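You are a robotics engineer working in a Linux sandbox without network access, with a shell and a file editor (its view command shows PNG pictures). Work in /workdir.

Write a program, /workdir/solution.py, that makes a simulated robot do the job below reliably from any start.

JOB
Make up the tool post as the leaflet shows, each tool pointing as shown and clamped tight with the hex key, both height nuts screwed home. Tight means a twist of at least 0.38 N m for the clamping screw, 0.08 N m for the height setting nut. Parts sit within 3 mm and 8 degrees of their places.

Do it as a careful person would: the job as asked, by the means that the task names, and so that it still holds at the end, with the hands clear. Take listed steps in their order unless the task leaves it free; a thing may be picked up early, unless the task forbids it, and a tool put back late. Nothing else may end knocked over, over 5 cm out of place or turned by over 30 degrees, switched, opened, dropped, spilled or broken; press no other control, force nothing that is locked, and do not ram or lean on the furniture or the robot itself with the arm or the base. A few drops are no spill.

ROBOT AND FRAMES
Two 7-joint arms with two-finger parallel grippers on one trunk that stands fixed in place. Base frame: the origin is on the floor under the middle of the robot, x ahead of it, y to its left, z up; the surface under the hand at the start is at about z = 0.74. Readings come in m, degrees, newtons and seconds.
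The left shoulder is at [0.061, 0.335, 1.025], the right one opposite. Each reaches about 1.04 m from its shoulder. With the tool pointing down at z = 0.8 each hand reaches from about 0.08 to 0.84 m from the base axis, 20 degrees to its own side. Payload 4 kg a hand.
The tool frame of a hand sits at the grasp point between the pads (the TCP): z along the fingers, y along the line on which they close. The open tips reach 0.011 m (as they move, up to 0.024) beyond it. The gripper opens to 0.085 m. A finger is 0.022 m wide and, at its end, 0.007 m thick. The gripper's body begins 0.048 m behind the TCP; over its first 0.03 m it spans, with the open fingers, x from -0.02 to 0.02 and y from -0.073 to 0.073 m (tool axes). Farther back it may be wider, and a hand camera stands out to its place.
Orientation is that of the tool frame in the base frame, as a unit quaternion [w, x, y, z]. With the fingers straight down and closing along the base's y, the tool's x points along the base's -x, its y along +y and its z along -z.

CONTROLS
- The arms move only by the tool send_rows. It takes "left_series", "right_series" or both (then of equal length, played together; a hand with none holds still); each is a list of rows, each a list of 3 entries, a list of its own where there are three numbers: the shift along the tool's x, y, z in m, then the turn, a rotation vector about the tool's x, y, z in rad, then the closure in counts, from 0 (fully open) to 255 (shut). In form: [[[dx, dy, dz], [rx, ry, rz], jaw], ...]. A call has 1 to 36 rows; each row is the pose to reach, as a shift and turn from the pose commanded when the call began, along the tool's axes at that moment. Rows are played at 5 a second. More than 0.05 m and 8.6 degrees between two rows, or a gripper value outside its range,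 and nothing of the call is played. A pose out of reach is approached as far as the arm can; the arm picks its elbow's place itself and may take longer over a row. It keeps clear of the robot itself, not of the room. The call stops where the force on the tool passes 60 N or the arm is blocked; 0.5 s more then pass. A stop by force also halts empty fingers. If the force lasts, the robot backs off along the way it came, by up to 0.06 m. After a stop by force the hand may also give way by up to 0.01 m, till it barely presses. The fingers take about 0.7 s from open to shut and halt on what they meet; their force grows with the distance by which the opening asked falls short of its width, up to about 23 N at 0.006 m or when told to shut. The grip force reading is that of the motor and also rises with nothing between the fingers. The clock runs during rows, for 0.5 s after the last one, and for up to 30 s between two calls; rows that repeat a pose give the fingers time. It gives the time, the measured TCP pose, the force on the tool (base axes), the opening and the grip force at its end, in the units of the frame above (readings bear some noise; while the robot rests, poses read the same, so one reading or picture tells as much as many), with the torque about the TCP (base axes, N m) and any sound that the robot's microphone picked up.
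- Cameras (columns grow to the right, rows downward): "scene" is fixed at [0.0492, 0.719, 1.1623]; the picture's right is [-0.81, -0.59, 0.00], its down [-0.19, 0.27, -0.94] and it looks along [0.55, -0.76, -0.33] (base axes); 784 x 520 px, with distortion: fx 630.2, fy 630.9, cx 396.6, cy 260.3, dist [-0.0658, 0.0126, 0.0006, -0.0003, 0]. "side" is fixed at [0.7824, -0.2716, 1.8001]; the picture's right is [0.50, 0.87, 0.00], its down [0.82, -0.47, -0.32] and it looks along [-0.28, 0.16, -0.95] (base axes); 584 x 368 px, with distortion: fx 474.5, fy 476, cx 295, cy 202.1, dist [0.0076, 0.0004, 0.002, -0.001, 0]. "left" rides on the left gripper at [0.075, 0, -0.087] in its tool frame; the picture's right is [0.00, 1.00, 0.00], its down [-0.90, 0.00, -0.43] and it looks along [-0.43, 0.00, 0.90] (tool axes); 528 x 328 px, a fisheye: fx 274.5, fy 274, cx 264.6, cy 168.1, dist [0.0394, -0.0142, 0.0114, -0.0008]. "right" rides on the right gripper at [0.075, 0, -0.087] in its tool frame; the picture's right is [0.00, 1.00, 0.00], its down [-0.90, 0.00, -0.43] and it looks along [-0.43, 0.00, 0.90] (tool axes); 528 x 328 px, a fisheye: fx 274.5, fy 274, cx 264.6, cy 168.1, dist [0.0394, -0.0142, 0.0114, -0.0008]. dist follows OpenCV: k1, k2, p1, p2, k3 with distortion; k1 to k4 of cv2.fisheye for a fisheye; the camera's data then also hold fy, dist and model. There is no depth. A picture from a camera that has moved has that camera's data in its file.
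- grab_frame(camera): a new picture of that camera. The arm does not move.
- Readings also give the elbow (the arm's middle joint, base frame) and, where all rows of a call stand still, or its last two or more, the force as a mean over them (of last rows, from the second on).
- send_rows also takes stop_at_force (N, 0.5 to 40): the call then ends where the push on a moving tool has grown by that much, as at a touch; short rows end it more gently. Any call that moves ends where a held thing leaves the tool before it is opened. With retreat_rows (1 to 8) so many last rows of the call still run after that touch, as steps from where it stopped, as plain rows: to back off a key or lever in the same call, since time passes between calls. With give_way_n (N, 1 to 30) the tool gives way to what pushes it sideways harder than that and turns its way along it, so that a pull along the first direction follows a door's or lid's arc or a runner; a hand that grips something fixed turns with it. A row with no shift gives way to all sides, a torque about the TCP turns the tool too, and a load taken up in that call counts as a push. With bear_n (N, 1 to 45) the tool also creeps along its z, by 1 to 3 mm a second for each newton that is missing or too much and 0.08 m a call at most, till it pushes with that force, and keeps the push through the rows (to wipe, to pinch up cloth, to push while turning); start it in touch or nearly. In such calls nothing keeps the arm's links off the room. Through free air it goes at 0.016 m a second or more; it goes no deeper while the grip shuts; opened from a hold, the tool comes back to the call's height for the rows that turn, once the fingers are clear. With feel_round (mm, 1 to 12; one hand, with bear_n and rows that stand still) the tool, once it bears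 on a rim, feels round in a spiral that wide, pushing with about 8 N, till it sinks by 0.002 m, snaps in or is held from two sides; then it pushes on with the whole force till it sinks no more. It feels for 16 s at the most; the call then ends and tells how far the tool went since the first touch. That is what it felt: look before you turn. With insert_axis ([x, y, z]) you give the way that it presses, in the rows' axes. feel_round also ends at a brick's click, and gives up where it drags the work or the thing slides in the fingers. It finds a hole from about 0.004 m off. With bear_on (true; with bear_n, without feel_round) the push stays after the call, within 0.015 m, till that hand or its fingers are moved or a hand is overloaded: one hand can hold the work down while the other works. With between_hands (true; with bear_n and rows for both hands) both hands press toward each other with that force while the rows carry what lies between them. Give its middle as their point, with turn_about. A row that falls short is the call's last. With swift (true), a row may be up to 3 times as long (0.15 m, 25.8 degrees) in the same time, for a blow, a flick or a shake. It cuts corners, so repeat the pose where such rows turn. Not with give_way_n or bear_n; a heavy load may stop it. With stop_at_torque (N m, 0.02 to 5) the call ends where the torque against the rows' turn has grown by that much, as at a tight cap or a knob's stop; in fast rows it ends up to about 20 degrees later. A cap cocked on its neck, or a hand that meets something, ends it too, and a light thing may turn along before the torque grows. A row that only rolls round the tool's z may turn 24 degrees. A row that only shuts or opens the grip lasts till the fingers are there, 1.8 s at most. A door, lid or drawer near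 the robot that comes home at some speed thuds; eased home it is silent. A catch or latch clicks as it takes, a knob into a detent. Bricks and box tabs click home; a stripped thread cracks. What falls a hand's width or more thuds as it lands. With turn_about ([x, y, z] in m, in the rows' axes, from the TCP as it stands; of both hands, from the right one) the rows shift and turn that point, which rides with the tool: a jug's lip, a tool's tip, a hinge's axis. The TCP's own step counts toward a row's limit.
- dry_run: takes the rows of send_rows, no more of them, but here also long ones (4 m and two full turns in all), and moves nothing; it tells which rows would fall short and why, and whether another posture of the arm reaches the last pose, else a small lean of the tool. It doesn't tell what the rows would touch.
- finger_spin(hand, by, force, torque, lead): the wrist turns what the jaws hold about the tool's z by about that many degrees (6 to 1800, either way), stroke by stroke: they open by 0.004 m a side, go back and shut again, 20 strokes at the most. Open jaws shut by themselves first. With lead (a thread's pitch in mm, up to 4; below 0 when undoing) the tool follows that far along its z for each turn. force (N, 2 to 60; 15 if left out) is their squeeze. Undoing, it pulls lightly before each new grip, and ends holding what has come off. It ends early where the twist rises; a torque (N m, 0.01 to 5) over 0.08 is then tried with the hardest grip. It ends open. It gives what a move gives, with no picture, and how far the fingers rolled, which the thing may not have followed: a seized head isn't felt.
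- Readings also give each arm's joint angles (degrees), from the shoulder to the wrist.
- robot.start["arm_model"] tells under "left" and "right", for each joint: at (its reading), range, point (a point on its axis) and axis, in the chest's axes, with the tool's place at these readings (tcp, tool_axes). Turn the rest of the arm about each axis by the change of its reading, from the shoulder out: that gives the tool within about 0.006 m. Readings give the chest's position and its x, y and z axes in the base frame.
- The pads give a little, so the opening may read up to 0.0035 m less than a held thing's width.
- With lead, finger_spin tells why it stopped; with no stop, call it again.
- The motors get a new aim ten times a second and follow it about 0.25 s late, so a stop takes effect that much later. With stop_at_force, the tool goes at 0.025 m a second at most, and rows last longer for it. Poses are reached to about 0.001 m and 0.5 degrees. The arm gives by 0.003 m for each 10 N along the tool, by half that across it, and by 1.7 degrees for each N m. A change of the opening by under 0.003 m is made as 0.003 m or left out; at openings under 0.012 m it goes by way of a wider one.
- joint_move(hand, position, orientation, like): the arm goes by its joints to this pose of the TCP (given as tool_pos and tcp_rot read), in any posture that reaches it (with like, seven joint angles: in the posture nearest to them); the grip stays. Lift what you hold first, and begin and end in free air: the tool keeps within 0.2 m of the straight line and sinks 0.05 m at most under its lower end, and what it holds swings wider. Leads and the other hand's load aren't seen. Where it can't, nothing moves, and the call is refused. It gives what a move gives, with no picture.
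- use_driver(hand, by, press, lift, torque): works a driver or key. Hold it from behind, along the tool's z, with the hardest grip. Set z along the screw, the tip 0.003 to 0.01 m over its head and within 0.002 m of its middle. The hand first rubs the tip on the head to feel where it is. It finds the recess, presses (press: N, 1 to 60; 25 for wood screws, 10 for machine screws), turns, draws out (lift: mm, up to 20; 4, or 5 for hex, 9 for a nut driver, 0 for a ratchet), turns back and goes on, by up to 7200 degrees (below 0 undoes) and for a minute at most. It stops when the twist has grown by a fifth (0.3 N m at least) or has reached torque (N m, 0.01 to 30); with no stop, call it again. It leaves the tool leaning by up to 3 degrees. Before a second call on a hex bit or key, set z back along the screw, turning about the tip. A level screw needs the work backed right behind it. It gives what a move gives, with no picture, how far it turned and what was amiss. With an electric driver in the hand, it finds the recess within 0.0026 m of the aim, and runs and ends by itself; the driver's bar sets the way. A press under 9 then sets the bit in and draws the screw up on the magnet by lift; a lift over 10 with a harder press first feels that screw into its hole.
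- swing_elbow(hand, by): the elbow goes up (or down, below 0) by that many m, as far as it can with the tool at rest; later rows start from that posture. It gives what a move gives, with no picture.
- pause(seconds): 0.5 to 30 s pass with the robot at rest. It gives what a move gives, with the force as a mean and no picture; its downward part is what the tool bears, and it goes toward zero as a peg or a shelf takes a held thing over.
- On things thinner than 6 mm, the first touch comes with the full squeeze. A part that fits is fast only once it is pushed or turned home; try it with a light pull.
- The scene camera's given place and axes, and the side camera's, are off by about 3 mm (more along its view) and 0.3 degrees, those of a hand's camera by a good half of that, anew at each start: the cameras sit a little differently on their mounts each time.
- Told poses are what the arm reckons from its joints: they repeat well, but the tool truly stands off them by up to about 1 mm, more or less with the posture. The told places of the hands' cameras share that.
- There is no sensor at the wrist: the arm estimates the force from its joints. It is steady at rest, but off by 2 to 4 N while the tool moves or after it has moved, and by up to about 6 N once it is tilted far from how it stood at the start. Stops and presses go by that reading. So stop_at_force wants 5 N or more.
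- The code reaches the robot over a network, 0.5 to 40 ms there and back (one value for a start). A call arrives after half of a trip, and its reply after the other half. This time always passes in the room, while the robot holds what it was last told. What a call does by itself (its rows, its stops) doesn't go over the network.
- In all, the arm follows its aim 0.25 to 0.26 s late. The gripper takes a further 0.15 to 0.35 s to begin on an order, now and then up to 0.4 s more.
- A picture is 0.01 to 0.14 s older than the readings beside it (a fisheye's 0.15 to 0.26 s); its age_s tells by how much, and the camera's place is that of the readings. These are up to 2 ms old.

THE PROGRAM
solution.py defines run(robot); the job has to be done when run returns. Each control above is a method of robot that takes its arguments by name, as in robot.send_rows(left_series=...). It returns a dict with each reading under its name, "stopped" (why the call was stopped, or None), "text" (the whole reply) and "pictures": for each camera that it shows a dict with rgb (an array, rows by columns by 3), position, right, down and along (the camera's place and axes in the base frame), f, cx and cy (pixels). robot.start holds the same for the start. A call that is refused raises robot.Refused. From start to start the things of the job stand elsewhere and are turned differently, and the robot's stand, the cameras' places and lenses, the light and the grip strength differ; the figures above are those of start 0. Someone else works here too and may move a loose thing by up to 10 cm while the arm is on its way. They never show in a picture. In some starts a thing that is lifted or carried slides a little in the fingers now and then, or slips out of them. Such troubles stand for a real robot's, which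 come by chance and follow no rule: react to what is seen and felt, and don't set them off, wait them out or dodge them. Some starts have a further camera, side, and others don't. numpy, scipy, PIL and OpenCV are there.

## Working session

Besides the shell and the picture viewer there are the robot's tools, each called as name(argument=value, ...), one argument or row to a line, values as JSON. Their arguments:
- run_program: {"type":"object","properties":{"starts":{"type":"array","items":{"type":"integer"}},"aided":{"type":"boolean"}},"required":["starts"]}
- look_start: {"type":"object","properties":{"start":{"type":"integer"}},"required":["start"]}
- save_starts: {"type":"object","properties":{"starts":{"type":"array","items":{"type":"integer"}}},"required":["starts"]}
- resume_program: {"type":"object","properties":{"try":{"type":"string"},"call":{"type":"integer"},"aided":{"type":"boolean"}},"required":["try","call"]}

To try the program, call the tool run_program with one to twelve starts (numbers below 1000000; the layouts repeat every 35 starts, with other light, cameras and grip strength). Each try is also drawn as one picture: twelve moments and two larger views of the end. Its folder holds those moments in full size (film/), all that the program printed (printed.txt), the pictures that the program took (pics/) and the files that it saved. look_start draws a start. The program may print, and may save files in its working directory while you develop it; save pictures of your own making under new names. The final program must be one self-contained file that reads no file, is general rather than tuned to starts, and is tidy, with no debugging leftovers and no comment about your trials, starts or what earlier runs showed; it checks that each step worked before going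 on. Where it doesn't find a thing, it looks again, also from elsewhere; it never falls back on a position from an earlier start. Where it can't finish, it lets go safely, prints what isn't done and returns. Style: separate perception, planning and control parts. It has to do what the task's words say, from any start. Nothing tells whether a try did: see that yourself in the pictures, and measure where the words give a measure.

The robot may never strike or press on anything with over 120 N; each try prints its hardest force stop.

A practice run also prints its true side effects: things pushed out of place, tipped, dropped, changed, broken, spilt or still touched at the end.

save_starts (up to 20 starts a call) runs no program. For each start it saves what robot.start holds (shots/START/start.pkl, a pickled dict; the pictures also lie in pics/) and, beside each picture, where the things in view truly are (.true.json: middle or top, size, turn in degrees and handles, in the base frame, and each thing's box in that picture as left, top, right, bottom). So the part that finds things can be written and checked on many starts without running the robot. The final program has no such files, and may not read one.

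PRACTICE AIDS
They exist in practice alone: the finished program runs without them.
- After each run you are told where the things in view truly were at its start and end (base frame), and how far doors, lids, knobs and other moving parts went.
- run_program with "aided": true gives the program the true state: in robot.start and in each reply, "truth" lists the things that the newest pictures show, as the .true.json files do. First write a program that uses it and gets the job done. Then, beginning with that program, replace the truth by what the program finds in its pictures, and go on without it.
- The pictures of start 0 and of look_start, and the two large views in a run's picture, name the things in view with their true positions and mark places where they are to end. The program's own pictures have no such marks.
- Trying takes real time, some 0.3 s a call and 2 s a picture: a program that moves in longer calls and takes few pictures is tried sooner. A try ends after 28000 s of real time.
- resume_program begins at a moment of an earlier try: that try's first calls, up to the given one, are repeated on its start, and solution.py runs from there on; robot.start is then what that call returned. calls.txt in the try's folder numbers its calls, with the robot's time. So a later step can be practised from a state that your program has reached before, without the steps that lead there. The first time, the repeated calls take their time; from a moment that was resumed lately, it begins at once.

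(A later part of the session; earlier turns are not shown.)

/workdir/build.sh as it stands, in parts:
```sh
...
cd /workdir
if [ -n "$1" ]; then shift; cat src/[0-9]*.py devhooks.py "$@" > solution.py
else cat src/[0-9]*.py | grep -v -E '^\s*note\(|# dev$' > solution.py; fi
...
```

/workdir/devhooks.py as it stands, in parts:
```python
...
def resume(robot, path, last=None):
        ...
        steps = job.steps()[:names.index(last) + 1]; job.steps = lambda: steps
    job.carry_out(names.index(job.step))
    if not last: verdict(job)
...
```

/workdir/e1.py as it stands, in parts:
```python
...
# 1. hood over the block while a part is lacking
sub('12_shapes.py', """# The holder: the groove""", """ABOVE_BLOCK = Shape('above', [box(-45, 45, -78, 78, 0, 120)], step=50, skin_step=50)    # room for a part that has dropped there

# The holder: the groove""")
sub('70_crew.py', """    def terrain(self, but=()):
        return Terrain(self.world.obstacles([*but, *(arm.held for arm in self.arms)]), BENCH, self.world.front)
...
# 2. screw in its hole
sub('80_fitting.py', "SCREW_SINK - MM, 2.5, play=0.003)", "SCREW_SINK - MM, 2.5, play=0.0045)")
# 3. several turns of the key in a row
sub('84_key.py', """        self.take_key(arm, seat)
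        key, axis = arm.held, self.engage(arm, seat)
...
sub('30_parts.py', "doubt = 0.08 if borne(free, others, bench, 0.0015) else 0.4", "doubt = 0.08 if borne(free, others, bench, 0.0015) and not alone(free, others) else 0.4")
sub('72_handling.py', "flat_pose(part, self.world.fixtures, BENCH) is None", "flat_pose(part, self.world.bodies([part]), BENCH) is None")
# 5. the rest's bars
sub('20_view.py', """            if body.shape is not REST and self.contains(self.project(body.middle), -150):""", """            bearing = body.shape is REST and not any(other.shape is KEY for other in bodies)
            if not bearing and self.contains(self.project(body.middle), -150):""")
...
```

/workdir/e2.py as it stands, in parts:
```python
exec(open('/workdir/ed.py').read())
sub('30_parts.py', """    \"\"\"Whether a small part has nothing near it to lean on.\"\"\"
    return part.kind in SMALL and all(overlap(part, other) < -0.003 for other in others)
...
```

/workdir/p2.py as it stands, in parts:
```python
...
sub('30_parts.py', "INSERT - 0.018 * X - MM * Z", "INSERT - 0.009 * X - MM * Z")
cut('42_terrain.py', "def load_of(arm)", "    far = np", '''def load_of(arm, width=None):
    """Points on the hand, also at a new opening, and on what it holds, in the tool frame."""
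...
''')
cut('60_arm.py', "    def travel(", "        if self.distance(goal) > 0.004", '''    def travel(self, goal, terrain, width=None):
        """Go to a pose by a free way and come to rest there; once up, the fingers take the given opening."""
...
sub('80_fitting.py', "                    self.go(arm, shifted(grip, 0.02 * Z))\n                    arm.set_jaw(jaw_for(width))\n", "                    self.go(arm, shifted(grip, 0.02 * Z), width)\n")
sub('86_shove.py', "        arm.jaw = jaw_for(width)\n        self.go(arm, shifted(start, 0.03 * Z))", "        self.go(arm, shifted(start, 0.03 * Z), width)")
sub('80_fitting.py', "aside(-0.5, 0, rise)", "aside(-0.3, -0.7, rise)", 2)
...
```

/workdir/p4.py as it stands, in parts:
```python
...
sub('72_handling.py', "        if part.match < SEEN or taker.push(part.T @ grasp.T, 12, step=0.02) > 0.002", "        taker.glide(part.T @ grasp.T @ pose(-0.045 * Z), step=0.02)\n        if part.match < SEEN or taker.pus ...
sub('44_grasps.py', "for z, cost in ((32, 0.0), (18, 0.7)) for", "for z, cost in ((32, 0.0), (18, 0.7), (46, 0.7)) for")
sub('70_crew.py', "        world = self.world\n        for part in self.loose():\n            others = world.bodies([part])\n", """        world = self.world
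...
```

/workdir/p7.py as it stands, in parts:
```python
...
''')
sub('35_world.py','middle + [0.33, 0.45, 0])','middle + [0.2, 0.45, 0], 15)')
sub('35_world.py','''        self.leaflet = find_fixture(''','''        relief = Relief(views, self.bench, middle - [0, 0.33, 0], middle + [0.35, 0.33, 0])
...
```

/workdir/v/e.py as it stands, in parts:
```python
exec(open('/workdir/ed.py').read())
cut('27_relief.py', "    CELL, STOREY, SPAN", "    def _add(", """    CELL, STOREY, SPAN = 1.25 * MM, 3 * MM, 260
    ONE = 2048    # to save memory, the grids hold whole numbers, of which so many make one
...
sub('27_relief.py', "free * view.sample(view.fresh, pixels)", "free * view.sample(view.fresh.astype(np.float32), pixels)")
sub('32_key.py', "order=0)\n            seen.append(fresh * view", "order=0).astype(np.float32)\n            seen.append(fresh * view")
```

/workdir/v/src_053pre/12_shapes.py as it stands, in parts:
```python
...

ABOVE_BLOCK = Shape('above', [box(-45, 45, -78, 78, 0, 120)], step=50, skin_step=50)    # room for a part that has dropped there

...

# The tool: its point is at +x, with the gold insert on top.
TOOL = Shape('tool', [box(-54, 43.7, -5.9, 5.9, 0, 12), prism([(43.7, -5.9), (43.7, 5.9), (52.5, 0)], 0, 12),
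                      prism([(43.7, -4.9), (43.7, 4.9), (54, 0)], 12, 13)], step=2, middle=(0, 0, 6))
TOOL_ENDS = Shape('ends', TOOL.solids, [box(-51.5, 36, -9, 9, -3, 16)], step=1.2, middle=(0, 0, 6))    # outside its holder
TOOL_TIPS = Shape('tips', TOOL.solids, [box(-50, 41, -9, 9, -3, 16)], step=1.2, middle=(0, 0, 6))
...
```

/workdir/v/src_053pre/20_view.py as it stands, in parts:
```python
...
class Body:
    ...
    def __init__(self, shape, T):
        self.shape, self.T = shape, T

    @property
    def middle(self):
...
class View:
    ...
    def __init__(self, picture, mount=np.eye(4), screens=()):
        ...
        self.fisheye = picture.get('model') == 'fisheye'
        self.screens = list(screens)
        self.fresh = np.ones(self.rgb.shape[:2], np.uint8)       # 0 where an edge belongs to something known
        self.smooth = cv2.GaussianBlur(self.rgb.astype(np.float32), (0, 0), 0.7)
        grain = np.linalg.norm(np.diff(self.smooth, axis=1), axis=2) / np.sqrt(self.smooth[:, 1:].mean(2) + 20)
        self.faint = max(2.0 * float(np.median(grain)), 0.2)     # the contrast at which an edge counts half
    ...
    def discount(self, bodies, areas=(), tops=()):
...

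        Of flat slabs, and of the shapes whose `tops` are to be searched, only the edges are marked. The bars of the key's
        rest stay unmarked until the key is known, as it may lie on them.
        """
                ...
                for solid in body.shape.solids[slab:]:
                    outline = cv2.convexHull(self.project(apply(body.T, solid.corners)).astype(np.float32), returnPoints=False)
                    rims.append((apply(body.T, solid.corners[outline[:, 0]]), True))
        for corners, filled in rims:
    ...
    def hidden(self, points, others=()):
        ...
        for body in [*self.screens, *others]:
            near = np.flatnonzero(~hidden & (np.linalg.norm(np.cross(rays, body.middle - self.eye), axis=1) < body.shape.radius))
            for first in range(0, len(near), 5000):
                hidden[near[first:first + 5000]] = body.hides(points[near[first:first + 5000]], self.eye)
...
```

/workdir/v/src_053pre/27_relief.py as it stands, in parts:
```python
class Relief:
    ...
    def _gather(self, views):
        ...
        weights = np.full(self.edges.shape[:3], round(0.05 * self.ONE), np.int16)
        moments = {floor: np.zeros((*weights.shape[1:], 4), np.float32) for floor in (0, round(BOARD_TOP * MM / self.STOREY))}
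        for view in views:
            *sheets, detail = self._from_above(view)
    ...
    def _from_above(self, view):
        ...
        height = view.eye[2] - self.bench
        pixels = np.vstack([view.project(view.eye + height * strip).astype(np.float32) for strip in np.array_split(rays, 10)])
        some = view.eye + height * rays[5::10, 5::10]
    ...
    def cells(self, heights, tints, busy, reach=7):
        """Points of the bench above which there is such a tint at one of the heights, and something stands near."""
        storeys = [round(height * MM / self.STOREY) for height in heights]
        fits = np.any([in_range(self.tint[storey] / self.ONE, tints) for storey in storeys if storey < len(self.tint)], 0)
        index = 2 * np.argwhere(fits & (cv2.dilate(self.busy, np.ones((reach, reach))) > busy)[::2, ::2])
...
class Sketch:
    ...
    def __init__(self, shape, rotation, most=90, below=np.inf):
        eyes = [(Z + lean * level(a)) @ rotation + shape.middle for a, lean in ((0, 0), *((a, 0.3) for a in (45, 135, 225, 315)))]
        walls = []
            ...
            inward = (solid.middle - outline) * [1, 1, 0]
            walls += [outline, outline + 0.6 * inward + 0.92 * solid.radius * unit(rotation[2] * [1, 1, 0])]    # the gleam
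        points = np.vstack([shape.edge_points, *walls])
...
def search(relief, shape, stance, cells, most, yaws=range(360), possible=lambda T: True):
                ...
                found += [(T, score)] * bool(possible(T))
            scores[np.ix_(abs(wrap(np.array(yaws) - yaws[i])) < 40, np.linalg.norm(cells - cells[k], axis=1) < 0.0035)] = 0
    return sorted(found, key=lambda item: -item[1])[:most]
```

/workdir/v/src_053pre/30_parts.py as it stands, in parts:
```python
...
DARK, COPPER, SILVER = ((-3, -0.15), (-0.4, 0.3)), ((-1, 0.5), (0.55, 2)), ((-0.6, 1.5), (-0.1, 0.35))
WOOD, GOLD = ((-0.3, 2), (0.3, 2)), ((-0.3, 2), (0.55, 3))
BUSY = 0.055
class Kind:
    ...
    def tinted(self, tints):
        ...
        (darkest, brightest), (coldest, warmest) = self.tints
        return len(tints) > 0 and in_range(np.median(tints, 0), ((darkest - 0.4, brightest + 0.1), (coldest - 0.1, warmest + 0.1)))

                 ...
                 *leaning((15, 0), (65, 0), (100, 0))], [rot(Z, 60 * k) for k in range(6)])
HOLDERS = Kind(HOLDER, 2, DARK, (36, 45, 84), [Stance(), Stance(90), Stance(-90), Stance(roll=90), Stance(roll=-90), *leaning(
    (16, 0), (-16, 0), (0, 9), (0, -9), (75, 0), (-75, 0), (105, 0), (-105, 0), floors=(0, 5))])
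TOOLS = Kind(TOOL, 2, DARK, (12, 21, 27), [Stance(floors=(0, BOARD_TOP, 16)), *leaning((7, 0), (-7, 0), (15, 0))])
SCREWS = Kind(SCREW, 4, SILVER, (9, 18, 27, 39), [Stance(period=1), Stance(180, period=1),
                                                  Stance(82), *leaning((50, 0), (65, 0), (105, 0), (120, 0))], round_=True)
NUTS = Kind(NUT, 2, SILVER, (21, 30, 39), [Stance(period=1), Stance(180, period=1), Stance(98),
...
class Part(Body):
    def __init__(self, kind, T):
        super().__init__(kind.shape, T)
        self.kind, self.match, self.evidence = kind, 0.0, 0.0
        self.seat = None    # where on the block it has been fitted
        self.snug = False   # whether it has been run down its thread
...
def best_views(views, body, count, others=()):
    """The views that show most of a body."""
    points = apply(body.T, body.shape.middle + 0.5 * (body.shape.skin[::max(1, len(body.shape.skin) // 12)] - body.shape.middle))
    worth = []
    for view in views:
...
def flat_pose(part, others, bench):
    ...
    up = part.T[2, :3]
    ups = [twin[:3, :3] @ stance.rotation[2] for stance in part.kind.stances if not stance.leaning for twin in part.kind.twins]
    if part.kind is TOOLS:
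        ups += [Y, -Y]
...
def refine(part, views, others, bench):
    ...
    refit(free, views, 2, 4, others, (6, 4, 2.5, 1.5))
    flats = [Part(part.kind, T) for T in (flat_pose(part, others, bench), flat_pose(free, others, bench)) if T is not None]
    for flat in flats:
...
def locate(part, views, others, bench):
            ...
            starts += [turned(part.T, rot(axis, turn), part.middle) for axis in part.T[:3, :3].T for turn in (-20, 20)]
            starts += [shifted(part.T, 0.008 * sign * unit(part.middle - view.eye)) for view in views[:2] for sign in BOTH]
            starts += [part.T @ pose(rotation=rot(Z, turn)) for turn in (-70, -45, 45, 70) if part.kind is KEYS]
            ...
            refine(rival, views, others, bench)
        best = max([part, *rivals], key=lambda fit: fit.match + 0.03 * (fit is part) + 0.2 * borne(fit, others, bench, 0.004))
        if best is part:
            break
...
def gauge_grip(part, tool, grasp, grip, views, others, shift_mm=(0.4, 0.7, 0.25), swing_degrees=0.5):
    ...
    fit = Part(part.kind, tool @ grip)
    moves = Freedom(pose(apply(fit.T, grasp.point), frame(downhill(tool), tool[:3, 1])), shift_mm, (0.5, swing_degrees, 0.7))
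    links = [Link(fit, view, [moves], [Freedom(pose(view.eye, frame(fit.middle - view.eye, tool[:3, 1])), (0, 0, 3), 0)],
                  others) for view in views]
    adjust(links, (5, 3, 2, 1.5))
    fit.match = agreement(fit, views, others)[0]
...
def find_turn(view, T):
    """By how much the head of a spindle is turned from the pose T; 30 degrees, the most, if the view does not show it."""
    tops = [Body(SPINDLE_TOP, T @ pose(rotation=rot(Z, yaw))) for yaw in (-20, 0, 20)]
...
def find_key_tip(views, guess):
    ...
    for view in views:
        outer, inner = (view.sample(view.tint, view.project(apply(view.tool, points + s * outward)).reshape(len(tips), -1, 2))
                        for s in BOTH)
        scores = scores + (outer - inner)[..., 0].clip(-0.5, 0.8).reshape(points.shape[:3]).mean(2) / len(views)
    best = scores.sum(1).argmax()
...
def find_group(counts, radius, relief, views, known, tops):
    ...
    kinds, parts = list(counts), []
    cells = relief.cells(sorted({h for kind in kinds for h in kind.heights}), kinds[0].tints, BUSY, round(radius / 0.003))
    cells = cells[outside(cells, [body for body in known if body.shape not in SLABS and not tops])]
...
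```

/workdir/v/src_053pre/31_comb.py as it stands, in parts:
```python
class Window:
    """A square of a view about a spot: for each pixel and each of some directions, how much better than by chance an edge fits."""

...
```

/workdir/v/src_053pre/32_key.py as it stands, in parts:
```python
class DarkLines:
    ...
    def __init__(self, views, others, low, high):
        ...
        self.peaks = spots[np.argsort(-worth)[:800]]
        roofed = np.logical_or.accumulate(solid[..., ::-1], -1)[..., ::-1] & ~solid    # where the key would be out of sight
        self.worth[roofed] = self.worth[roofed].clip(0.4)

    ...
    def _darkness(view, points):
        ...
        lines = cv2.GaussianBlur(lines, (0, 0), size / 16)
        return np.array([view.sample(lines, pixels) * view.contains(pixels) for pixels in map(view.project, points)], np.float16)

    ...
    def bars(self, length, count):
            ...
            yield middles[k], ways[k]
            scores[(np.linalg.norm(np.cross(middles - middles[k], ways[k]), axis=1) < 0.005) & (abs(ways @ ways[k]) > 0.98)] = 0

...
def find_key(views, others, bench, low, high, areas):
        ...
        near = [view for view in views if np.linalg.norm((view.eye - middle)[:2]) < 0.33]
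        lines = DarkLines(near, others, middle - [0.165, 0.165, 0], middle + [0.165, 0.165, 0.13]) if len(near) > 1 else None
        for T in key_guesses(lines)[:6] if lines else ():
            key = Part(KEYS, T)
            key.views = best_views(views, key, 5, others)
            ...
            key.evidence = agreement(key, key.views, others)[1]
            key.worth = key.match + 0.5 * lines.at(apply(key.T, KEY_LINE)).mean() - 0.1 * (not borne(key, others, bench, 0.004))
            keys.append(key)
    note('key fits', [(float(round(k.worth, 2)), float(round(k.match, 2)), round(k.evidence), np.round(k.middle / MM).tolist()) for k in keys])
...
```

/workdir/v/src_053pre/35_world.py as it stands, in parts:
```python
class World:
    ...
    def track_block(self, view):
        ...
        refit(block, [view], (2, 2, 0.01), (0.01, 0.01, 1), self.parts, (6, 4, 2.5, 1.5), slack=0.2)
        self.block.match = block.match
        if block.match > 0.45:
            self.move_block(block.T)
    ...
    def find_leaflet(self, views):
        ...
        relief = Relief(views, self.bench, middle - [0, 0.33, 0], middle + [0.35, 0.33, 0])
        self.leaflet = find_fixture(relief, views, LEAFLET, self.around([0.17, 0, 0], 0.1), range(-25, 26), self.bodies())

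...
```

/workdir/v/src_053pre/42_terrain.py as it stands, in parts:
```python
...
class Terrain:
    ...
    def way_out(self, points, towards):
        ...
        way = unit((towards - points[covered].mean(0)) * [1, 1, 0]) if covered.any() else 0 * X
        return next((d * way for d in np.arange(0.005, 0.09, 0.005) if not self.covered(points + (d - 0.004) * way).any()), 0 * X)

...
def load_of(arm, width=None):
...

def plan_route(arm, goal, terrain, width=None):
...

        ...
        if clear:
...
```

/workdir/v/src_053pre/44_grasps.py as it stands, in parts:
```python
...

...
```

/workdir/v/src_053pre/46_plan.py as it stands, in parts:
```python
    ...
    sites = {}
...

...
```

```bash
cd /workdir && cat > e90.py <<'EOF'
exec(open('/workdir/ed.py').read())
sub('12_shapes.py', "ABOVE_BLOCK = Shape('above', [box(-45, 45, -78, 78, 0, 120)], step=50, skin_step=50)    # room for a part that has dropped there",
    "# The block with room for a part that has dropped on it.\nABOVE_BLOCK = Shape('above', [box(-45, 45, -78, 78, 0, 120)], step=50, skin_step=50)")
sub('12_shapes.py', "# The tool: its point is at +x, with the gold insert on top.", "# The tool: its point is at +x, with the gold insert on top. Its ends are what stands out of its holder.")
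sub('12_shapes.py', "middle=(0, 0, 6))    # outside its holder", "middle=(0, 0, 6))")
sub('20_view.py', """only the edges are marked. The bars of the key's
        rest stay unmarked""", """only the edges are marked. The bars of the
        key's rest stay unmarked""")
sub('20_view.py', """                    outline = cv2.convexHull(self.project(apply(body.T, solid.corners)).astype(np.float32), returnPoints=False)
                    rims.append((apply(body.T, solid.corners[outline[:, 0]]), True))""",
"""                    corners = apply(body.T, solid.corners)
                    outline = cv2.convexHull(self.project(corners).astype(np.float32), returnPoints=False)
                    rims.append((corners[outline[:, 0]], True))""")
sub('20_view.py', """            near = np.flatnonzero(~hidden & (np.linalg.norm(np.cross(rays, body.middle - self.eye), axis=1) < body.shape.radius))
""", """            passing = np.linalg.norm(np.cross(rays, body.middle - self.eye), axis=1)
            near = np.flatnonzero(~hidden & (passing < body.shape.radius))
""")
sub('20_view.py', """        self.screens = list(screens)
""", """        self.screens = list(screens)
        self.arm, self.tool = None, None                         # for a hand's camera: the arm, and its tool's pose
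""")
sub('27_relief.py', """        moments = {floor: np.zeros((*weights.shape[1:], 4), np.float32) for floor in (0, round(BOARD_TOP * MM / self.STOREY))}
""", """        floors = (0, round(BOARD_TOP * MM / self.STOREY))
        moments = {floor: np.zeros((*weights.shape[1:], 4), np.float32) for floor in floors}
""")
sub('27_relief.py', """.astype(np.float32) for strip in np.array_split(rays, 10)])""", """.astype(np.float32)
                            for strip in np.array_split(rays, 10)])""")
sub('27_relief.py', """        storeys = [round(height * MM / self.STOREY) for height in heights]
        fits = np.any([in_range(self.tint[storey] / self.ONE, tints) for storey in storeys if storey < len(self.tint)], 0)""",
"""        storeys = [round(height * MM / self.STOREY) for height in heights]
        fits = np.any([in_range(self.tint[k] / self.ONE, tints) for k in storeys if k < len(self.tint)], 0)""")
sub('27_relief.py', """        eyes = [(Z + lean * level(a)) @ rotation + shape.middle for a, lean in ((0, 0), *((a, 0.3) for a in (45, 135, 225, 315)))]""",
"""        eyes = [eye @ rotation + shape.middle for eye in (Z, *(Z + 0.3 * level(a) for a in (45, 135, 225, 315)))]""")
sub('27_relief.py', """            walls += [outline, outline + 0.6 * inward + 0.92 * solid.radius * unit(rotation[2] * [1, 1, 0])]    # the gleam""",
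"""            gleam = outline + 0.6 * inward + 0.92 * solid.radius * unit(rotation[2] * [1, 1, 0])
            walls += [outline, gleam]""")
sub('27_relief.py', """            scores[np.ix_(abs(wrap(np.array(yaws) - yaws[i])) < 40, np.linalg.norm(cells - cells[k], axis=1) < 0.0035)] = 0""",
"""            alike, near = abs(wrap(np.array(yaws) - yaws[i])) < 40, np.linalg.norm(cells - cells[k], axis=1) < 0.0035
            scores[np.ix_(alike, near)] = 0""")
sub('30_parts.py', """        return len(tints) > 0 and in_range(np.median(tints, 0), ((darkest - 0.4, brightest + 0.1), (coldest - 0.1, warmest + 0.1)))""",
"""        wider = (darkest - 0.4, brightest + 0.1), (coldest - 0.1, warmest + 0.1)
        return len(tints) > 0 and in_range(np.median(tints, 0), wider)""")
sub('30_parts.py', """HOLDERS = Kind(HOLDER, 2, DARK, (36, 45, 84), [Stance(), Stance(90), Stance(-90), Stance(roll=90), Stance(roll=-90), *leaning(
    (16, 0), (-16, 0), (0, 9), (0, -9), (75, 0), (-75, 0), (105, 0), (-105, 0), floors=(0, 5))])""",
"""HOLDERS = Kind(HOLDER, 2, DARK, (36, 45, 84),
               [Stance(), Stance(90), Stance(-90), Stance(roll=90), Stance(roll=-90),
                *leaning((16, 0), (-16, 0), (0, 9), (0, -9), (75, 0), (-75, 0), (105, 0), (-105, 0), floors=(0, 5))])""")
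sub('30_parts.py', """SCREWS = Kind(SCREW, 4, SILVER, (9, 18, 27, 39), [Stance(period=1), Stance(180, period=1),
                                                  Stance(82), *leaning((50, 0), (65, 0), (105, 0), (120, 0))], round_=True)""",
"""SCREWS = Kind(SCREW, 4, SILVER, (9, 18, 27, 39), [Stance(period=1), Stance(180, period=1), Stance(82),
                                                  *leaning((50, 0), (65, 0), (105, 0), (120, 0))], round_=True)""")
sub('30_parts.py', """        self.kind, self.match, self.evidence = kind, 0.0, 0.0
""", """        self.kind = kind
        self.worth = 0.0    # ranks it among rival finds
""")
sub('20_view.py', """        self.shape, self.T = shape, T
""", """        self.shape, self.T = shape, T
        self.match, self.evidence = 0.0, 0.0    # how well the pictures agreed with it when it was last fitted
""")
sub('30_parts.py', """    points = apply(body.T, body.shape.middle + 0.5 * (body.shape.skin[::max(1, len(body.shape.skin) // 12)] - body.shape.middle))
""", """    some = body.shape.skin[::max(1, len(body.shape.skin) // 12)]
    points = apply(body.T, (body.shape.middle + some) / 2)
""")
sub('30_parts.py', """    ups = [twin[:3, :3] @ stance.rotation[2] for stance in part.kind.stances if not stance.leaning for twin in part.kind.twins]""",
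"""    ups = [twin[:3, :3] @ stance.rotation[2]
           for stance in part.kind.stances if not stance.leaning for twin in part.kind.twins]""")
sub('30_parts.py', """    flats = [Part(part.kind, T) for T in (flat_pose(part, others, bench), flat_pose(free, others, bench)) if T is not None]""",
"""    flats = [Part(part.kind, T) for T in (flat_pose(fit, others, bench) for fit in (part, free)) if T is not None]""")
sub('30_parts.py', """            starts += [shifted(part.T, 0.008 * sign * unit(part.middle - view.eye)) for view in views[:2] for sign in BOTH]""",
"""            starts += [shifted(part.T, 0.008 * s * unit(part.middle - view.eye)) for view in views[:2] for s in BOTH]""")
sub('30_parts.py', """        best = max([part, *rivals], key=lambda fit""", """        best = max([part, *rivals],
                   key=lambda fit""")
sub('30_parts.py', """    moves = Freedom(pose(apply(fit.T, grasp.point), frame(downhill(tool), tool[:3, 1])), shift_mm, (0.5, swing_degrees, 0.7))
    links = [Link(fit, view, [moves], [Freedom(pose(view.eye, frame(fit.middle - view.eye, tool[:3, 1])), (0, 0, 3), 0)],
                  others) for view in views]
""", """    pinch = pose(apply(fit.T, grasp.point), frame(downhill(tool), tool[:3, 1]))
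    moves = Freedom(pinch, shift_mm, (0.5, swing_degrees, 0.7))
    zooms = [Freedom(pose(view.eye, frame(fit.middle - view.eye, tool[:3, 1])), (0, 0, 3), 0) for view in views]
    links = [Link(fit, view, [moves], [zoom], others) for view, zoom in zip(views, zooms)]
""")
sub('30_parts.py', "By how much the head of a spindle is turned from the pose T; 30 degrees, the most, if the view does not show it.",
    "By how much a spindle's head is turned from the pose T; 30 degrees, the most, if the view does not show it.")
sub('30_parts.py', """        outer, inner = (view.sample(view.tint, view.project(apply(view.tool, points + s * outward)).reshape(len(tips), -1, 2))
                        for s in BOTH)
""", """        sides = (view.project(apply(view.tool, points + s * outward)).reshape(len(tips), -1, 2) for s in BOTH)
        outer, inner = (view.sample(view.tint, pixels) for pixels in sides)
""")
sub('30_parts.py', """    cells = relief.cells(sorted({h for kind in kinds for h in kind.heights}), kinds[0].tints, BUSY, round(radius / 0.003))""",
"""    cells = relief.cells({h for kind in kinds for h in kind.heights}, kinds[0].tints, BUSY, round(radius / 0.003))""")
sub('31_comb.py', "A square of a view about a spot: for each pixel and each of some directions, how much better than by chance an edge fits.",
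    "A square of a view about a spot: for each pixel and direction, how much better than by chance an edge fits.")
sub('32_key.py', """        roofed = np.logical_or.accumulate(solid[..., ::-1], -1)[..., ::-1] & ~solid    # where the key would be out of sight
        self.worth[roofed] = self.worth[roofed].clip(0.4)""", """        roofed = np.logical_or.accumulate(solid[..., ::-1], -1)[..., ::-1] & ~solid
        self.worth[roofed] = self.worth[roofed].clip(0.4)    # there the key would be out of sight""")
sub('32_key.py', """        return np.array([view.sample(lines, pixels) * view.contains(pixels) for pixels in map(view.project, points)], np.float16)""",
"""        sheets = [view.sample(lines, pixels) * view.contains(pixels) for pixels in map(view.project, points)]
        return np.array(sheets, np.float16)""")
sub('32_key.py', """            scores[(np.linalg.norm(np.cross(middles - middles[k], ways[k]), axis=1) < 0.005) & (abs(ways @ ways[k]) > 0.98)] = 0""",
"""            apart = np.linalg.norm(np.cross(middles - middles[k], ways[k]), axis=1)
            scores[(apart < 0.005) & (abs(ways @ ways[k]) > 0.98)] = 0""")
sub('32_key.py', """        lines = DarkLines(near, others, middle - [0.165, 0.165, 0], middle + [0.165, 0.165, 0.13]) if len(near) > 1 else None
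        for T in key_guesses(lines)[:6] if lines else ():
""", """        if len(near) < 2:
            continue
        lines = DarkLines(near, others, middle - [0.165, 0.165, 0], middle + [0.165, 0.165, 0.13])
        for T in key_guesses(lines)[:6]:
""")
sub('32_key.py', """            key.worth = key.match + 0.5 * lines.at(apply(key.T, KEY_LINE)).mean() - 0.1 * (not borne(key, others, bench, 0.004))
""", """            darkness = lines.at(apply(key.T, KEY_LINE)).mean()
            key.worth = key.match + 0.5 * darkness - 0.1 * (not borne(key, others, bench, 0.004))
""")
sub('35_world.py', """        self.leaflet = find_fixture(relief, views, LEAFLET, self.around([0.17, 0, 0], 0.1), range(-25, 26), self.bodies())""",
"""        cells = self.around([0.17, 0, 0], 0.1)
        self.leaflet = find_fixture(relief, views, LEAFLET, cells, range(-25, 26), self.bodies())""")
sub('35_world.py', "        self.block.match = block.match\n", "        self.block.match = block.match    # dev\n")
sub('42_terrain.py', """        return next((d * way for d in np.arange(0.005, 0.09, 0.005) if not self.covered(points + (d - 0.004) * way).any()), 0 * X)""",
"""        enough = (d for d in np.arange(0.005, 0.09, 0.005) if not self.covered(points + (d - 0.004) * way).any())
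        return next(enough, 0.0) * way""")
sub('42_terrain.py', """    hands = [points for w in {arm.width, width or 0.0} for points in hand_points(round(w / MM))]
    return np.vstack([thin(np.vstack(hands), 0.008), apply(arm.grip, arm.held.shape.skin) if arm.held else np.zeros((0, 3))])""",
"""    hand = thin(np.vstack([points for w in {arm.width, width or 0.0} for points in hand_points(round(w / MM))]), 0.008)
    return np.vstack([hand, apply(arm.grip, arm.held.shape.skin)]) if arm.held else hand""")
sub('42_terrain.py', """    for detour, height in itertools.product((False, True), (0.08, 0.11, 0.14, 0.18) if far else (0, 0.04, 0.08, 0.11, 0.14)):""",
"""    heights = (0.08, 0.11, 0.14, 0.18) if far else (0, 0.04, 0.08, 0.11, 0.14)
    for detour, height in itertools.product((False, True), heights):""")
sub('42_terrain.py', """            clear = (clear and arm.reach.slack(poses).min() > 0.004 and bends.max() < 117 and bends.min() > min(24, bends[0] - 2)
""", """            clear = (clear and arm.reach.slack(poses).min() > 0.004
                     and bends.max() < 117 and bends.min() > min(24, bends[0] - 2)
""")
sub('44_grasps.py', """                  *[g for t in BOTH for g in pinches((t * 7, s * 27, 19), Z, -t * X, 37.5, [(0, 0, 12), (s * t * 45, 0, 12)], 2.0)])]],""",
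"""                  *pinches((7, s * 27, 19), Z, -X, 37.5, [(0, 0, 12), (s * 45, 0, 12)], 2.0),
                  *pinches((-7, s * 27, 19), Z, X, 37.5, [(0, 0, 12), (-s * 45, 0, 12)], 2.0))]],""")
sub('44_grasps.py', """RESTS = {PLUNGERS: [np.eye(3), rot(Y, -90)], SPINDLES: [np.eye(3), rot(Y, -82)], TOOLS: [np.eye(3)], SCREWS: [rot(Y, -82)],
         HOLDERS: [np.eye(3), rot(X, 90), rot(X, -90), rot(Y, 90), rot(Y, -90)], NUTS: [np.eye(3), rot(Y, -98)]}""",
"""RESTS = {PLUNGERS: [np.eye(3), rot(Y, -90)], SPINDLES: [np.eye(3), rot(Y, -82)],
         HOLDERS: [np.eye(3), rot(X, 90), rot(X, -90), rot(Y, 90), rot(Y, -90)],
         TOOLS: [np.eye(3)], SCREWS: [rot(Y, -82)], NUTS: [np.eye(3), rot(Y, -98)]}""")
sub('46_plan.py', "Where two fingers can pinch a part that lies at a pose: a point, the line of closing, and the width, in its frame.",
    "Where two fingers can pinch a part that lies at a pose: a point, the line of closing and the width.")
sub('46_plan.py', """        return [(point, rot(along, roll) @ unit(np.cross(T[2, :3] + 1e-6, along)), 6.5)
                for point, along in bars for roll in""", """        return [(point, rot(along, roll) @ unit(np.cross(T[2, :3] + 1e-6, along)), 6.5) for point, along in bars
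                for roll in""")
sub('46_plan.py', """        sites[(*np.round(point / 5), *np.round(np.outer(closing, closing).ravel(), 1))] = point, closing, grasp.width / MM""",
"""        roughly = (*np.round(point / 5), *np.round(np.outer(closing, closing).ravel(), 1))
        sites[roughly] = point, closing, grasp.width / MM""")
sub('46_plan.py', """    pads = [(0, 2), (0, 4), (0, 6.5), (0, 11), *[(s * aside, depth) for s in BOTH for aside, depth in ((6, 4), (8.5, 2))]]""",
"""    pads = [(0, 2), (0, 4), (0, 6.5), (0, 11), (6, 4), (8.5, 2), (-6, 4), (-8.5, 2)]""")
sub('46_plan.py', """            yield from pinches(point, closing, unit(slope * closing - T[2, :3]), width,
                               [(pitch, *pad) for pitch in range(-60, 61, 15) for pad in pads], 3 * abs(slope) + 30 * off_middle)""",
"""            yield from pinches(point, closing, unit(slope * closing - T[2, :3]), width,
                               [(pitch, *pad) for pitch in range(-60, 61, 15) for pad in pads],
                               3 * abs(slope) + 30 * off_middle)""")
sub('46_plan.py', "The cost of a hand-over, and the pose above the bench at which the part goes most easily from one grasp to the other.",
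    "The cost of a hand-over, and the pose at which the part goes most easily from one grasp to the other.")
sub('46_plan.py', """    return next(((costs[k], poses[k]) for k in np.argsort(costs)[:40] if terrain.gap(apply(poses[k], hands), 12) > 0.025),
                (np.inf, None))""", """    for k in np.argsort(costs)[:40]:
        if terrain.gap(apply(poses[k], hands), 12) > 0.025:
            return costs[k], poses[k]
    return np.inf, None""")
sub('46_plan.py', """                cost = self.strains[hold, stand, twin] + self.terrain.crowding(tools[twin], grasp.width, grasp.width + SLACK)
""", """                cost = (self.strains[hold, stand, twin]
                        + self.terrain.crowding(tools[twin], grasp.width, grasp.width + SLACK))
""")
sub('46_plan.py', """else np.inf for b in self.holds] for a in self.holds]""", """else np.inf for b in self.holds]
                         for a in self.holds]""")
sub('46_plan.py', """        return Step(action, *self.holds[target if target < n else source], self.checked[tuple(sorted((source, target)))])""",
"""        arm, grasp = self.holds[target if target < n else source]
        return Step(action, arm, grasp, self.checked[tuple(sorted((source, target)))])""")
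sub('46_plan.py', """    return all(part.depth(apply(part.T @ grasp.T, points) + height * up).min() > 0.001 for height in (0, 0.01, 0.02, 0.03))""",
"""    points = apply(part.T @ grasp.T, points)
    return all(part.depth(points + height * up).min() > 0.001 for height in (0, 0.01, 0.02, 0.03))""")
sub('46_plan.py', """            poses = [turned(pose(spot + (height + 0.002) * Z - middle, tilt), rot(Z, yaw), spot) for yaw in range(0, 360, 30)]""",
"""            lowered = pose(spot + (height + 0.002) * Z - middle, tilt)
            poses = [turned(lowered, rot(Z, yaw), spot) for yaw in range(0, 360, 30)]""")
sub('46_plan.py', "The ways in which a part can be slid, well behind the bench's front edge: each shift, and the room that it gains.",
    "The ways to slide a part well behind the bench's front edge: each shift, and the room that it gains.")
sub('46_plan.py', """Gives the arm, where it starts, the shift, and whether the fingers
    have to drag""", """Gives the arm, where it starts, the shift, and whether the
    fingers have to drag""")
sub('46_plan.py', """                    cost += (terrain if drag else whole).crowding(start, 0.0) + max(terrain.crowding(T, 0.0) for T in path)
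""", """                    cost += (terrain if drag else whole).crowding(start, 0.0)
                    cost += max(terrain.crowding(T, 0.0) for T in path)
""")
sub('60_arm.py', """            stopped = self.call('send_rows', **{f'{self.side}_series': self.rows(poses[first:first + 36])}, **options)['stopped']
""", """            stopped = self.send(self.rows(poses[first:first + 36]), **options)
""")
sub('60_arm.py', """    def rows(self, poses):""", """    def send(self, rows, **options):
        return self.call('send_rows', **{f'{self.side}_series': rows}, **options)['stopped']

    def rows(self, poses):""")
sub('60_arm.py', """        self.call('send_rows', **{f'{self.side}_series': [[[0, 0, 0], [0, 0, 0], jaw]]})""", """        self.send([[[0, 0, 0], [0, 0, 0], jaw]])""")
sub('60_arm.py', """                self.play([shifted(self.T, k * np.array([-0.004, 0, 0.015])) @ pose(rotation=rot(Z, -7 * k * np.sign(self.roll)))
                           for k in range(1, 5)])""", """                rise, roll = np.array([-0.004, 0, 0.015]), -7 * np.sign(self.roll)
                self.play([shifted(self.T, k * rise) @ pose(rotation=rot(Z, k * roll)) for k in range(1, 5)])""")
sub('70_crew.py', "Pictures of one spot from places well apart; with `facing`, from that side; with a part, where it shows best.",
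    "Pictures of a spot from places well apart; with `facing`, from that side; with a part, where it shows.")
sub('70_crew.py', """                 for azimuth in range(0, 360, 20) for dip in (45, 55, 65, 75, 90, 105, 120) for more in (0, 0.025, 0.06)]""",
"""                 for azimuth in range(0, 360, 20) for dip in (45, 55, 65, 75, 90, 105, 120)
                 for more in (0, 0.025, 0.06)]""")
sub('70_crew.py', """            view = self.view_from(arm, [(T, cost + turn + repeat) for (T, cost), turn, repeat in zip(poses, turns, repeats)])
""", """            choices = [(T, cost + turn + repeat) for (T, cost), turn, repeat in zip(poses, turns, repeats)]
            view = self.view_from(arm, choices)
""")
sub('70_crew.py', """                                       abs(dip - 90) / 30 + (azimuth != 180) + 60 * more) for azimuth, dip, more in ways])
                 for x, y in spots]""", """                                       abs(dip - 90) / 30 + (azimuth != 180) + 60 * more)
                                      for azimuth, dip, more in ways]) for x, y in spots]""")
sub('70_crew.py', "Look over the bench and round the block; finds the block and the cameras' seats, and gives the views of the bench.",
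    "Look over the bench and round the block; finds the block and the cameras' seats, and gives the views.")
sub('70_crew.py', "Between two corners, look for the parts that are lacking, and for those that the views do not show in their places.",
    "Between two corners, look for the parts that are lacking or that the views do not show in their places.")
sub('70_crew.py', """            place = world.block.T @ seat.T
            return np.linalg.norm(found.middle - apply(place, found.shape.middle)) < 0.004 and angle(found.T[:3, 2], Z) < 8
""", """            place = apply(world.block.T @ seat.T, found.shape.middle)
            return np.linalg.norm(found.middle - place) < 0.004 and angle(found.T[:3, 2], Z) < 8
""")
sub('70_crew.py', """            if not finds() and (everywhere or not part.seat) and np.linalg.norm((part.middle - world.block.middle)[:2]) < 0.16:
""", """            by_block = np.linalg.norm((part.middle - world.block.middle)[:2]) < 0.16
            if by_block and not finds() and (everywhere or not part.seat):
""")
sub('72_handling.py', "Take a last look from just above, and take the part; in a shallow grasp the fingers go on until they touch.",
    "Take a last look from just above, and take the part; for a shallow grasp the fingers go on till they touch.")
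sub('72_handling.py', """        slack = min((0.016, 0.011, SLACK), key=lambda""", """        slack = min((0.016, 0.011, SLACK),
                    key=lambda""")
sub('72_handling.py', """        if part.match < part.kind.seen or taker.push(part.T @ grasp.T, 12, step=0.02) > 0.002 or not taker.take(part, grasp):
""", """        if (part.match < part.kind.seen or taker.push(part.T @ grasp.T, 12, step=0.02) > 0.002
                or not taker.take(part, grasp)):
""")
sub('72_handling.py', """        return [shifted(resting(part.shape, rot(Z, yaw) @ rotation, 0), spot)
                for spot in self.free_spots(part, keep_clear) for rotation in RESTS[part.kind] for yaw in range(0, 360, 30)]""",
"""        return [shifted(resting(part.shape, rot(Z, yaw) @ rotation, 0), spot)
                for spot in self.free_spots(part, keep_clear)
                for rotation in RESTS[part.kind] for yaw in range(0, 360, 30)]""")
sub('72_handling.py', """            error -= np.clip(self.touch(arm, apply(self.world.block.T, np.array([29 * x, 29 * y, BLOCK_TOP]) * MM), force), -0.003, 0.003)
""", """            corner = apply(self.world.block.T, np.array([29 * x, 29 * y, BLOCK_TOP]) * MM)
            error -= np.clip(self.touch(arm, corner, force), -0.003, 0.003)
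""")
sub('80_fitting.py', "The place of a part in the block's frame, as the leaflet shows it; a turn by `period` degrees leaves it the same.",
    "A part's place in the block's frame, as the leaflet shows it; a turn by `period` degrees leaves it the same.")
sub('80_fitting.py', "Look at a fitted part, or at that `shape` of it; gives the view, and its shift from the seat in the block's frame.",
    "Look at a fitted part, or at that `shape` of it; gives the view, and how far it lies off its seat.")
sub('80_fitting.py', """        square = self.upright(arm, apply(place, 0.037 * Z), 0.021, [heading(place[:3, 0]) + a for a in range(0, 360, 60)], [spindle])
""", """        yaws = heading(place[:3, 0]) + np.arange(0, 360, 60)
        square = self.upright(arm, apply(place, 0.037 * Z), 0.021, yaws, [spindle])
""")
sub('80_fitting.py', """            arm.play([shifted(turned(start, rot(Z, -8 * k), place[:3, 3]), 1.3 * MM * max(0.0, 1 - k / 18) * level(50 * k))
                      for k in range(1, 37)], bear_n=5)""", """            arm.play([shifted(turned(start, rot(Z, -8 * k), place[:3, 3]),
                              1.3 * MM * max(0.0, 1 - k / 18) * level(50 * k)) for k in range(1, 37)], bear_n=5)""")
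sub('84_key.py', "Each screw falls to the arm that is nearer to the block if that one reaches it, so the key seldom changes hands.",
    "A screw falls to the arm nearer to the block if that one reaches it, so the key seldom changes hands.")
sub('84_key.py', """        views = [view for sign in BOTH for view in self.close_views(arm, key.middle, 1, 0.16, unit(sign * across + 0.3 * Z))]
        fits = [Part(KEYS, turned(key.T, rot(Z, yaw) @ rot(across, lean), tip)) for yaw in (-6, 0, 6) for lean in (0, -4)]
""", """        views = [view for s in BOTH for view in self.close_views(arm, key.middle, 1, 0.16, unit(s * across + 0.3 * Z))]
        fits = [Part(KEYS, turned(key.T, rot(Z, yaw) @ rot(across, lean), tip))
                for yaw in (-6, 0, 6) for lean in (0, -4)]
""")
sub('86_shove.py', "Slide a body along the x axis of `face` with two fingers, which bear on it at that pose `depth` above their tips.",
    "Slide a body along the x axis of `face` with two fingers, which bear on it there, `depth` above their tips.")
sub('86_shove.py', """        arm, T = self.shove(world.block, face, distance + math.copysign(GIVE, distance), 0.05, 22, 0.022 * (distance < 0))""",
"""        _, T = self.shove(world.block, face, distance + math.copysign(GIVE, distance), 0.05, 22, 0.022 * (distance < 0))""")
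sub('86_shove.py', """        refit(rest, self.close_views(arm, rest.middle, 2, 0.22), (4, 4, 0.1), (0, 0, 3), world.bodies([rest]), (9, 6, 3, 1.5))
""", """        views = self.close_views(arm, rest.middle, 2, 0.22)
        refit(rest, views, (4, 4, 0.1), (0, 0, 3), world.bodies([rest]), (9, 6, 3, 1.5))
""")
sub('90_job.py', """    def carry_out(self, first=0):
        steps = self.steps()[first:]
""", """    def carry_out(self):
        steps = self.steps()
        steps = steps[getattr(self, 'first', 0):]    # dev
""")
s = open('devhooks.py').read()
s = s.replace("job.carry_out(names.index(job.step))", "job.first = names.index(job.step); job.carry_out()")
open('devhooks.py', 'w').write(s)
EOF
python3 e90.py && ./build.sh && awk 'length > 120 {print FNR": "length": "$0}' solution.py; grep -n "carry_out" *.py *.sh | grep -v "^solution\|^e90"
```

```text
3320 solution.py
2463: 121:         """Take a last look from just above, and take the part; for a shallow grasp the fingers go on till they touch."""
3165: 121:         """Slide a body along the x axis of `face` with two fingers, which bear on it there, `depth` above their tips."""
devhooks.py:85:    job.first = names.index(job.step); job.carry_out()
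p6.py:42:s=s.replace("    job.carry_out(names.index(job.step if job.step in names else 'fit the near right screw'))","    job.carry_out(names.index(job.step))\n    if not last: verdict(job)")
f.sh:3:cd /workdir; printf 'Job.attempt.__defaults__ = (%s,)\ndef run(robot):\n    job = Job(robot)\n    job.carry_out()\n    verdict(job)\n' "${1:-4}" > v/res.py; ./build.sh dev v/res.py
```

```bash
cd /workdir && cat > e91.py <<'EOF'
exec(open('/workdir/ed.py').read())
sub('72_handling.py', "Take a last look from just above, and take the part; for a shallow grasp the fingers go on till they touch.", "Take a last look from just above, and take the part; for a shallow grasp the fingers go on to a touch.")
sub('86_shove.py', "with two fingers, which bear on it there, `depth` above their tips.", "with two fingers that bear on it there, `depth` above their tips.")
EOF
python3 e91.py; ./build.sh; cat > lint.py <<'EOF'
import ast, collections, builtins, re
src = open('solution.py').read(); tree = ast.parse(src)
loads = collections.Counter(n.id for n in ast.walk(tree) if isinstance(n, ast.Name) and isinstance(n.ctx, ast.Load))
attrs = collections.Counter(n.attr for n in ast.walk(tree) if isinstance(n, ast.Attribute) and isinstance(n.ctx, ast.Load))
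defined = set()
for n in tree.body:
    names = [n.name] if isinstance(n, (ast.FunctionDef, ast.ClassDef)) else [m.id for t in getattr(n, 'targets', []) for m in ast.walk(t) if isinstance(m, ast.Name)] + [a.asname or a.name for a in getattr(n, 'names', [])]
    defined |= set(names)
    for k in names:
        if not loads[k] and k != 'run': print('unused global', k)
for c in (n for n in tree.body if isinstance(n, ast.ClassDef)):
    for f in c.body:
        if isinstance(f, ast.FunctionDef) and not f.name.startswith('__') and not attrs[f.name]: print('unused method', c.name, f.name)
for n in ast.walk(tree):
    if isinstance(n, ast.Attribute) and isinstance(n.ctx, ast.Store) and not attrs[n.attr]: print('unused attr', n.attr, n.lineno)
tops = [n for n in tree.body if isinstance(n, ast.FunctionDef)] + [f for c in tree.body if isinstance(c, ast.ClassDef) for f in c.body if isinstance(f, ast.FunctionDef)]
for f in tops:
    st = {n.id for n in ast.walk(f) if isinstance(n, ast.Name) and isinstance(n.ctx, ast.Store)} | {n.arg for n in ast.walk(f) if isinstance(n, ast.arg)} | {n.name for n in ast.walk(f) if isinstance(n, (ast.FunctionDef, ast.ExceptHandler)) and n is not f and n.name}
    ld = {n.id for n in ast.walk(f) if isinstance(n, ast.Name) and isinstance(n.ctx, ast.Load)}
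    for k in st - ld - {'_', 'self'}: print('unused local', f.name, k)
    for k in ld - st - defined - set(dir(builtins)): print('UNDEFINED', f.name, k)
print([i + 1 for i in range(len(src.split('\n')) - 3) if src.split('\n')[i:i + 3] == [''] * 3])
EOF
python3 lint.py; grep -n "getattr\|hasattr\|print(" solution.py; grep -n -B3 -A3 "^# ====" solution.py | grep -v "^--" | head -80
```

```text
3320 solution.py
unused global GOLD
unused local bring cost
unused local start_nut before
[628, 629, 1568, 1569]
2111:            reply = getattr(self.robot, control)(**arguments)
3275:                print(f'{name}: {error}')
3316:        print('Not done: ' + ', '.join(name for name, _ in steps) if steps else 'The tool post is made up.')
15-from scipy.spatial import ConvexHull, cKDTree
16-from scipy.spatial.transform import Rotation
17-
18:# ======================================================================================================
19-# Geometry
20:# ======================================================================================================
21-
22-MM = 0.001
23-BENCH = 0.74
99-    return rot(Z, degrees) @ X
100-
101-
102:# ======================================================================================================
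103-# Shapes
104:# ======================================================================================================
105-
106-class Solid:
107-    """A convex piece, given by its corners in millimetres."""
352-        step=50, skin_step=50)
353-
354-
355:# ======================================================================================================
356-# Perception
357:# ======================================================================================================
358-
359-class Body:
360-    """A shape at a pose."""
1495-    block_moves, seat = Freedom(block.T, (5, 5, 0.7), (0.1, 0.1, 3)), Freedom(None, (1.5, 1.5, 2.5), 0.3)
1496-    adjust([Link(block, view, [block_moves], [seat, Freedom(None, 0.3, 0.03)]) for view in views], (7, 5, 3, 2, 1.5))
1497-    return seat.local
1498:# ======================================================================================================
1499-# Planning
1500:# ======================================================================================================
1501-
1502-DOWN = np.diag([-1.0, 1.0, -1.0])
1503-CAMERA = pose([0.075, 0, -0.087], frame([-0.43, 0, 0.903], [-0.903, 0, -0.43]))
2041-                    cost += max(terrain.crowding(T, 0.0) for T in path)
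2042-                    best = min(best, (cost, (arm, start, shift, drag)), key=lambda item: item[0])
2043-    return best[1]
2044:# ======================================================================================================
2045-# Control
2046:# ======================================================================================================
2047-
2048-SHUT = 255
2049-
2641-        return error
2642-
2643-
2644:# ======================================================================================================
2645-# The job
2646:# ======================================================================================================
2647-
2648-class Seat:
2649-    """A part's place in the block's frame, as the leaflet shows it; a turn by `period` degrees leaves it the same."""
```

```bash
cd /workdir && cat > e92.py <<'EOF'
exec(open('/workdir/ed.py').read())
import glob
sub('30_parts.py', "WOOD, GOLD = ((-0.3, 2), (0.3, 2)), ((-0.3, 2), (0.55, 3))", "WOOD = ((-0.3, 2), (0.3, 2))")
sub('72_handling.py', "            cost, steps = Planner(", "            steps = Planner(")
sub('72_handling.py', "note('plan', part.kind.name, cost, steps=steps)", "note('plan', part.kind.name, steps=steps)")
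sub('46_plan.py', '"""The cost and the steps; an infinite cost and no steps if there is no way."""', '"""The steps; none if there is no way."""')
sub('46_plan.py', "return costs[path[-1]], [self._step(*edge) for edge in edges]\n        return np.inf, []", "return [self._step(*edge) for edge in edges]\n        return []")
sub('80_fitting.py', "            seated, before = arm.T, arm.force\n", "            seated = arm.T\n")
sub('80_fitting.py', "rise / MM, before, arm.force)", "rise / MM, arm.force)")
for k, f in enumerate(sorted(glob.glob('src/[0-9]*.py'))):
    s = open(f).read().strip('\n') + '\n'
    open(f, 'w').write(('\n\n' if k else '') + s)
EOF
python3 e92.py; ./build.sh; python3 lint.py; grep -n "solve()" solution.py t*.py | head; grep -n -i -E "trial|earlier|start [0-9]|layout|seen in|practice|debug|TODO" solution.py; cat t80.py | head -40; cat p2.sh
```

```text
3320 solution.py
[]
solution.py:2565:            steps = Planner(self.arms, self.terrain([part]), part, goal, self.rests_for(part)).solve()
t21.py:7:    P=Planner(ARMS,terrain,part,goal,spots); t2=time.time(); c,steps=P.solve(); print(part.kind.name,round(c,2),desc(steps),'t',np.round([t1-t,t2-t1,time.time()-t2],2),len(P.checked),len(spots)); return steps
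t31.py:7:print(P.solve())
t32.py:11:print(P.solve())
t34.py:9:    c,s=P.solve(); print(c,desc(s))
t60.py:15:print(P.solve()[0])
t61.py:24:            c,s=Planner(job.arms, job.terrain([part]), part, goal_for(seat), job.rests_for(part)).solve()
t62.py:6:    t=time.time(); c,s=Planner(job.arms, job.terrain([part]), part, goal, job.rests_for(part)).solve(); print('  ',round(c,1),desc(s),round(time.time()-t,1))
t70.py:11:        P=Planner(job.arms, job.terrain([part]), part, Goal(job.key_poses(SCREW_SEATS[3],0.005), fitting_leads(KEYS), 0.015*Z, job.arms[0]), job.rests_for(part)); c,s=P.solve(); print(c,desc(s))
t71.py:10:    P=Planner(job.arms, job.terrain([part]), part, goal, job.rests_for(part)); c,s=P.solve(); a=P.any_pick(); print(c,desc(s), a and desc([a]))
554:    """A body seen in a view, with the freedoms that move the body and those that move the camera on its mount."""
exec(open('/workdir/t34.py').read())
import resource
rss('base')
run='050_start24'
job=restore(None,run+'/'+sorted(os.path.basename(f)[:-6] for f in glob.glob(f'runs/{run}/*.state'))[1]); w=job.world
views=allshots(run,0,job and CALLS[0]); print(len(views)); rss('views')
w.find_block(views[:8]+views[12:20],w.block.T[:3,3]); rss('block')
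views=views[:8]+views[12:20]; old=w.parts
w.parts=[]; w.find_fixtures(views); rss("f"); w.find_leaflet(views); rss('fixtures')
f=w.find_parts(w.lacking(),views,*w.bounds()); print(len(f)); rss('parts')
print([round(min(np.linalg.norm(p.middle-q.middle) for q in old)*1e3,1) for p in f])
#!/bin/bash
cd /workdir; export OMP_NUM_THREADS=1 OPENBLAS_NUM_THREADS=1; s=$1; shift
for i in 0 1; do python3 $s $i 2 "$@" > v/o$i.txt 2>&1 & done; wait; cat v/o[01].txt
```

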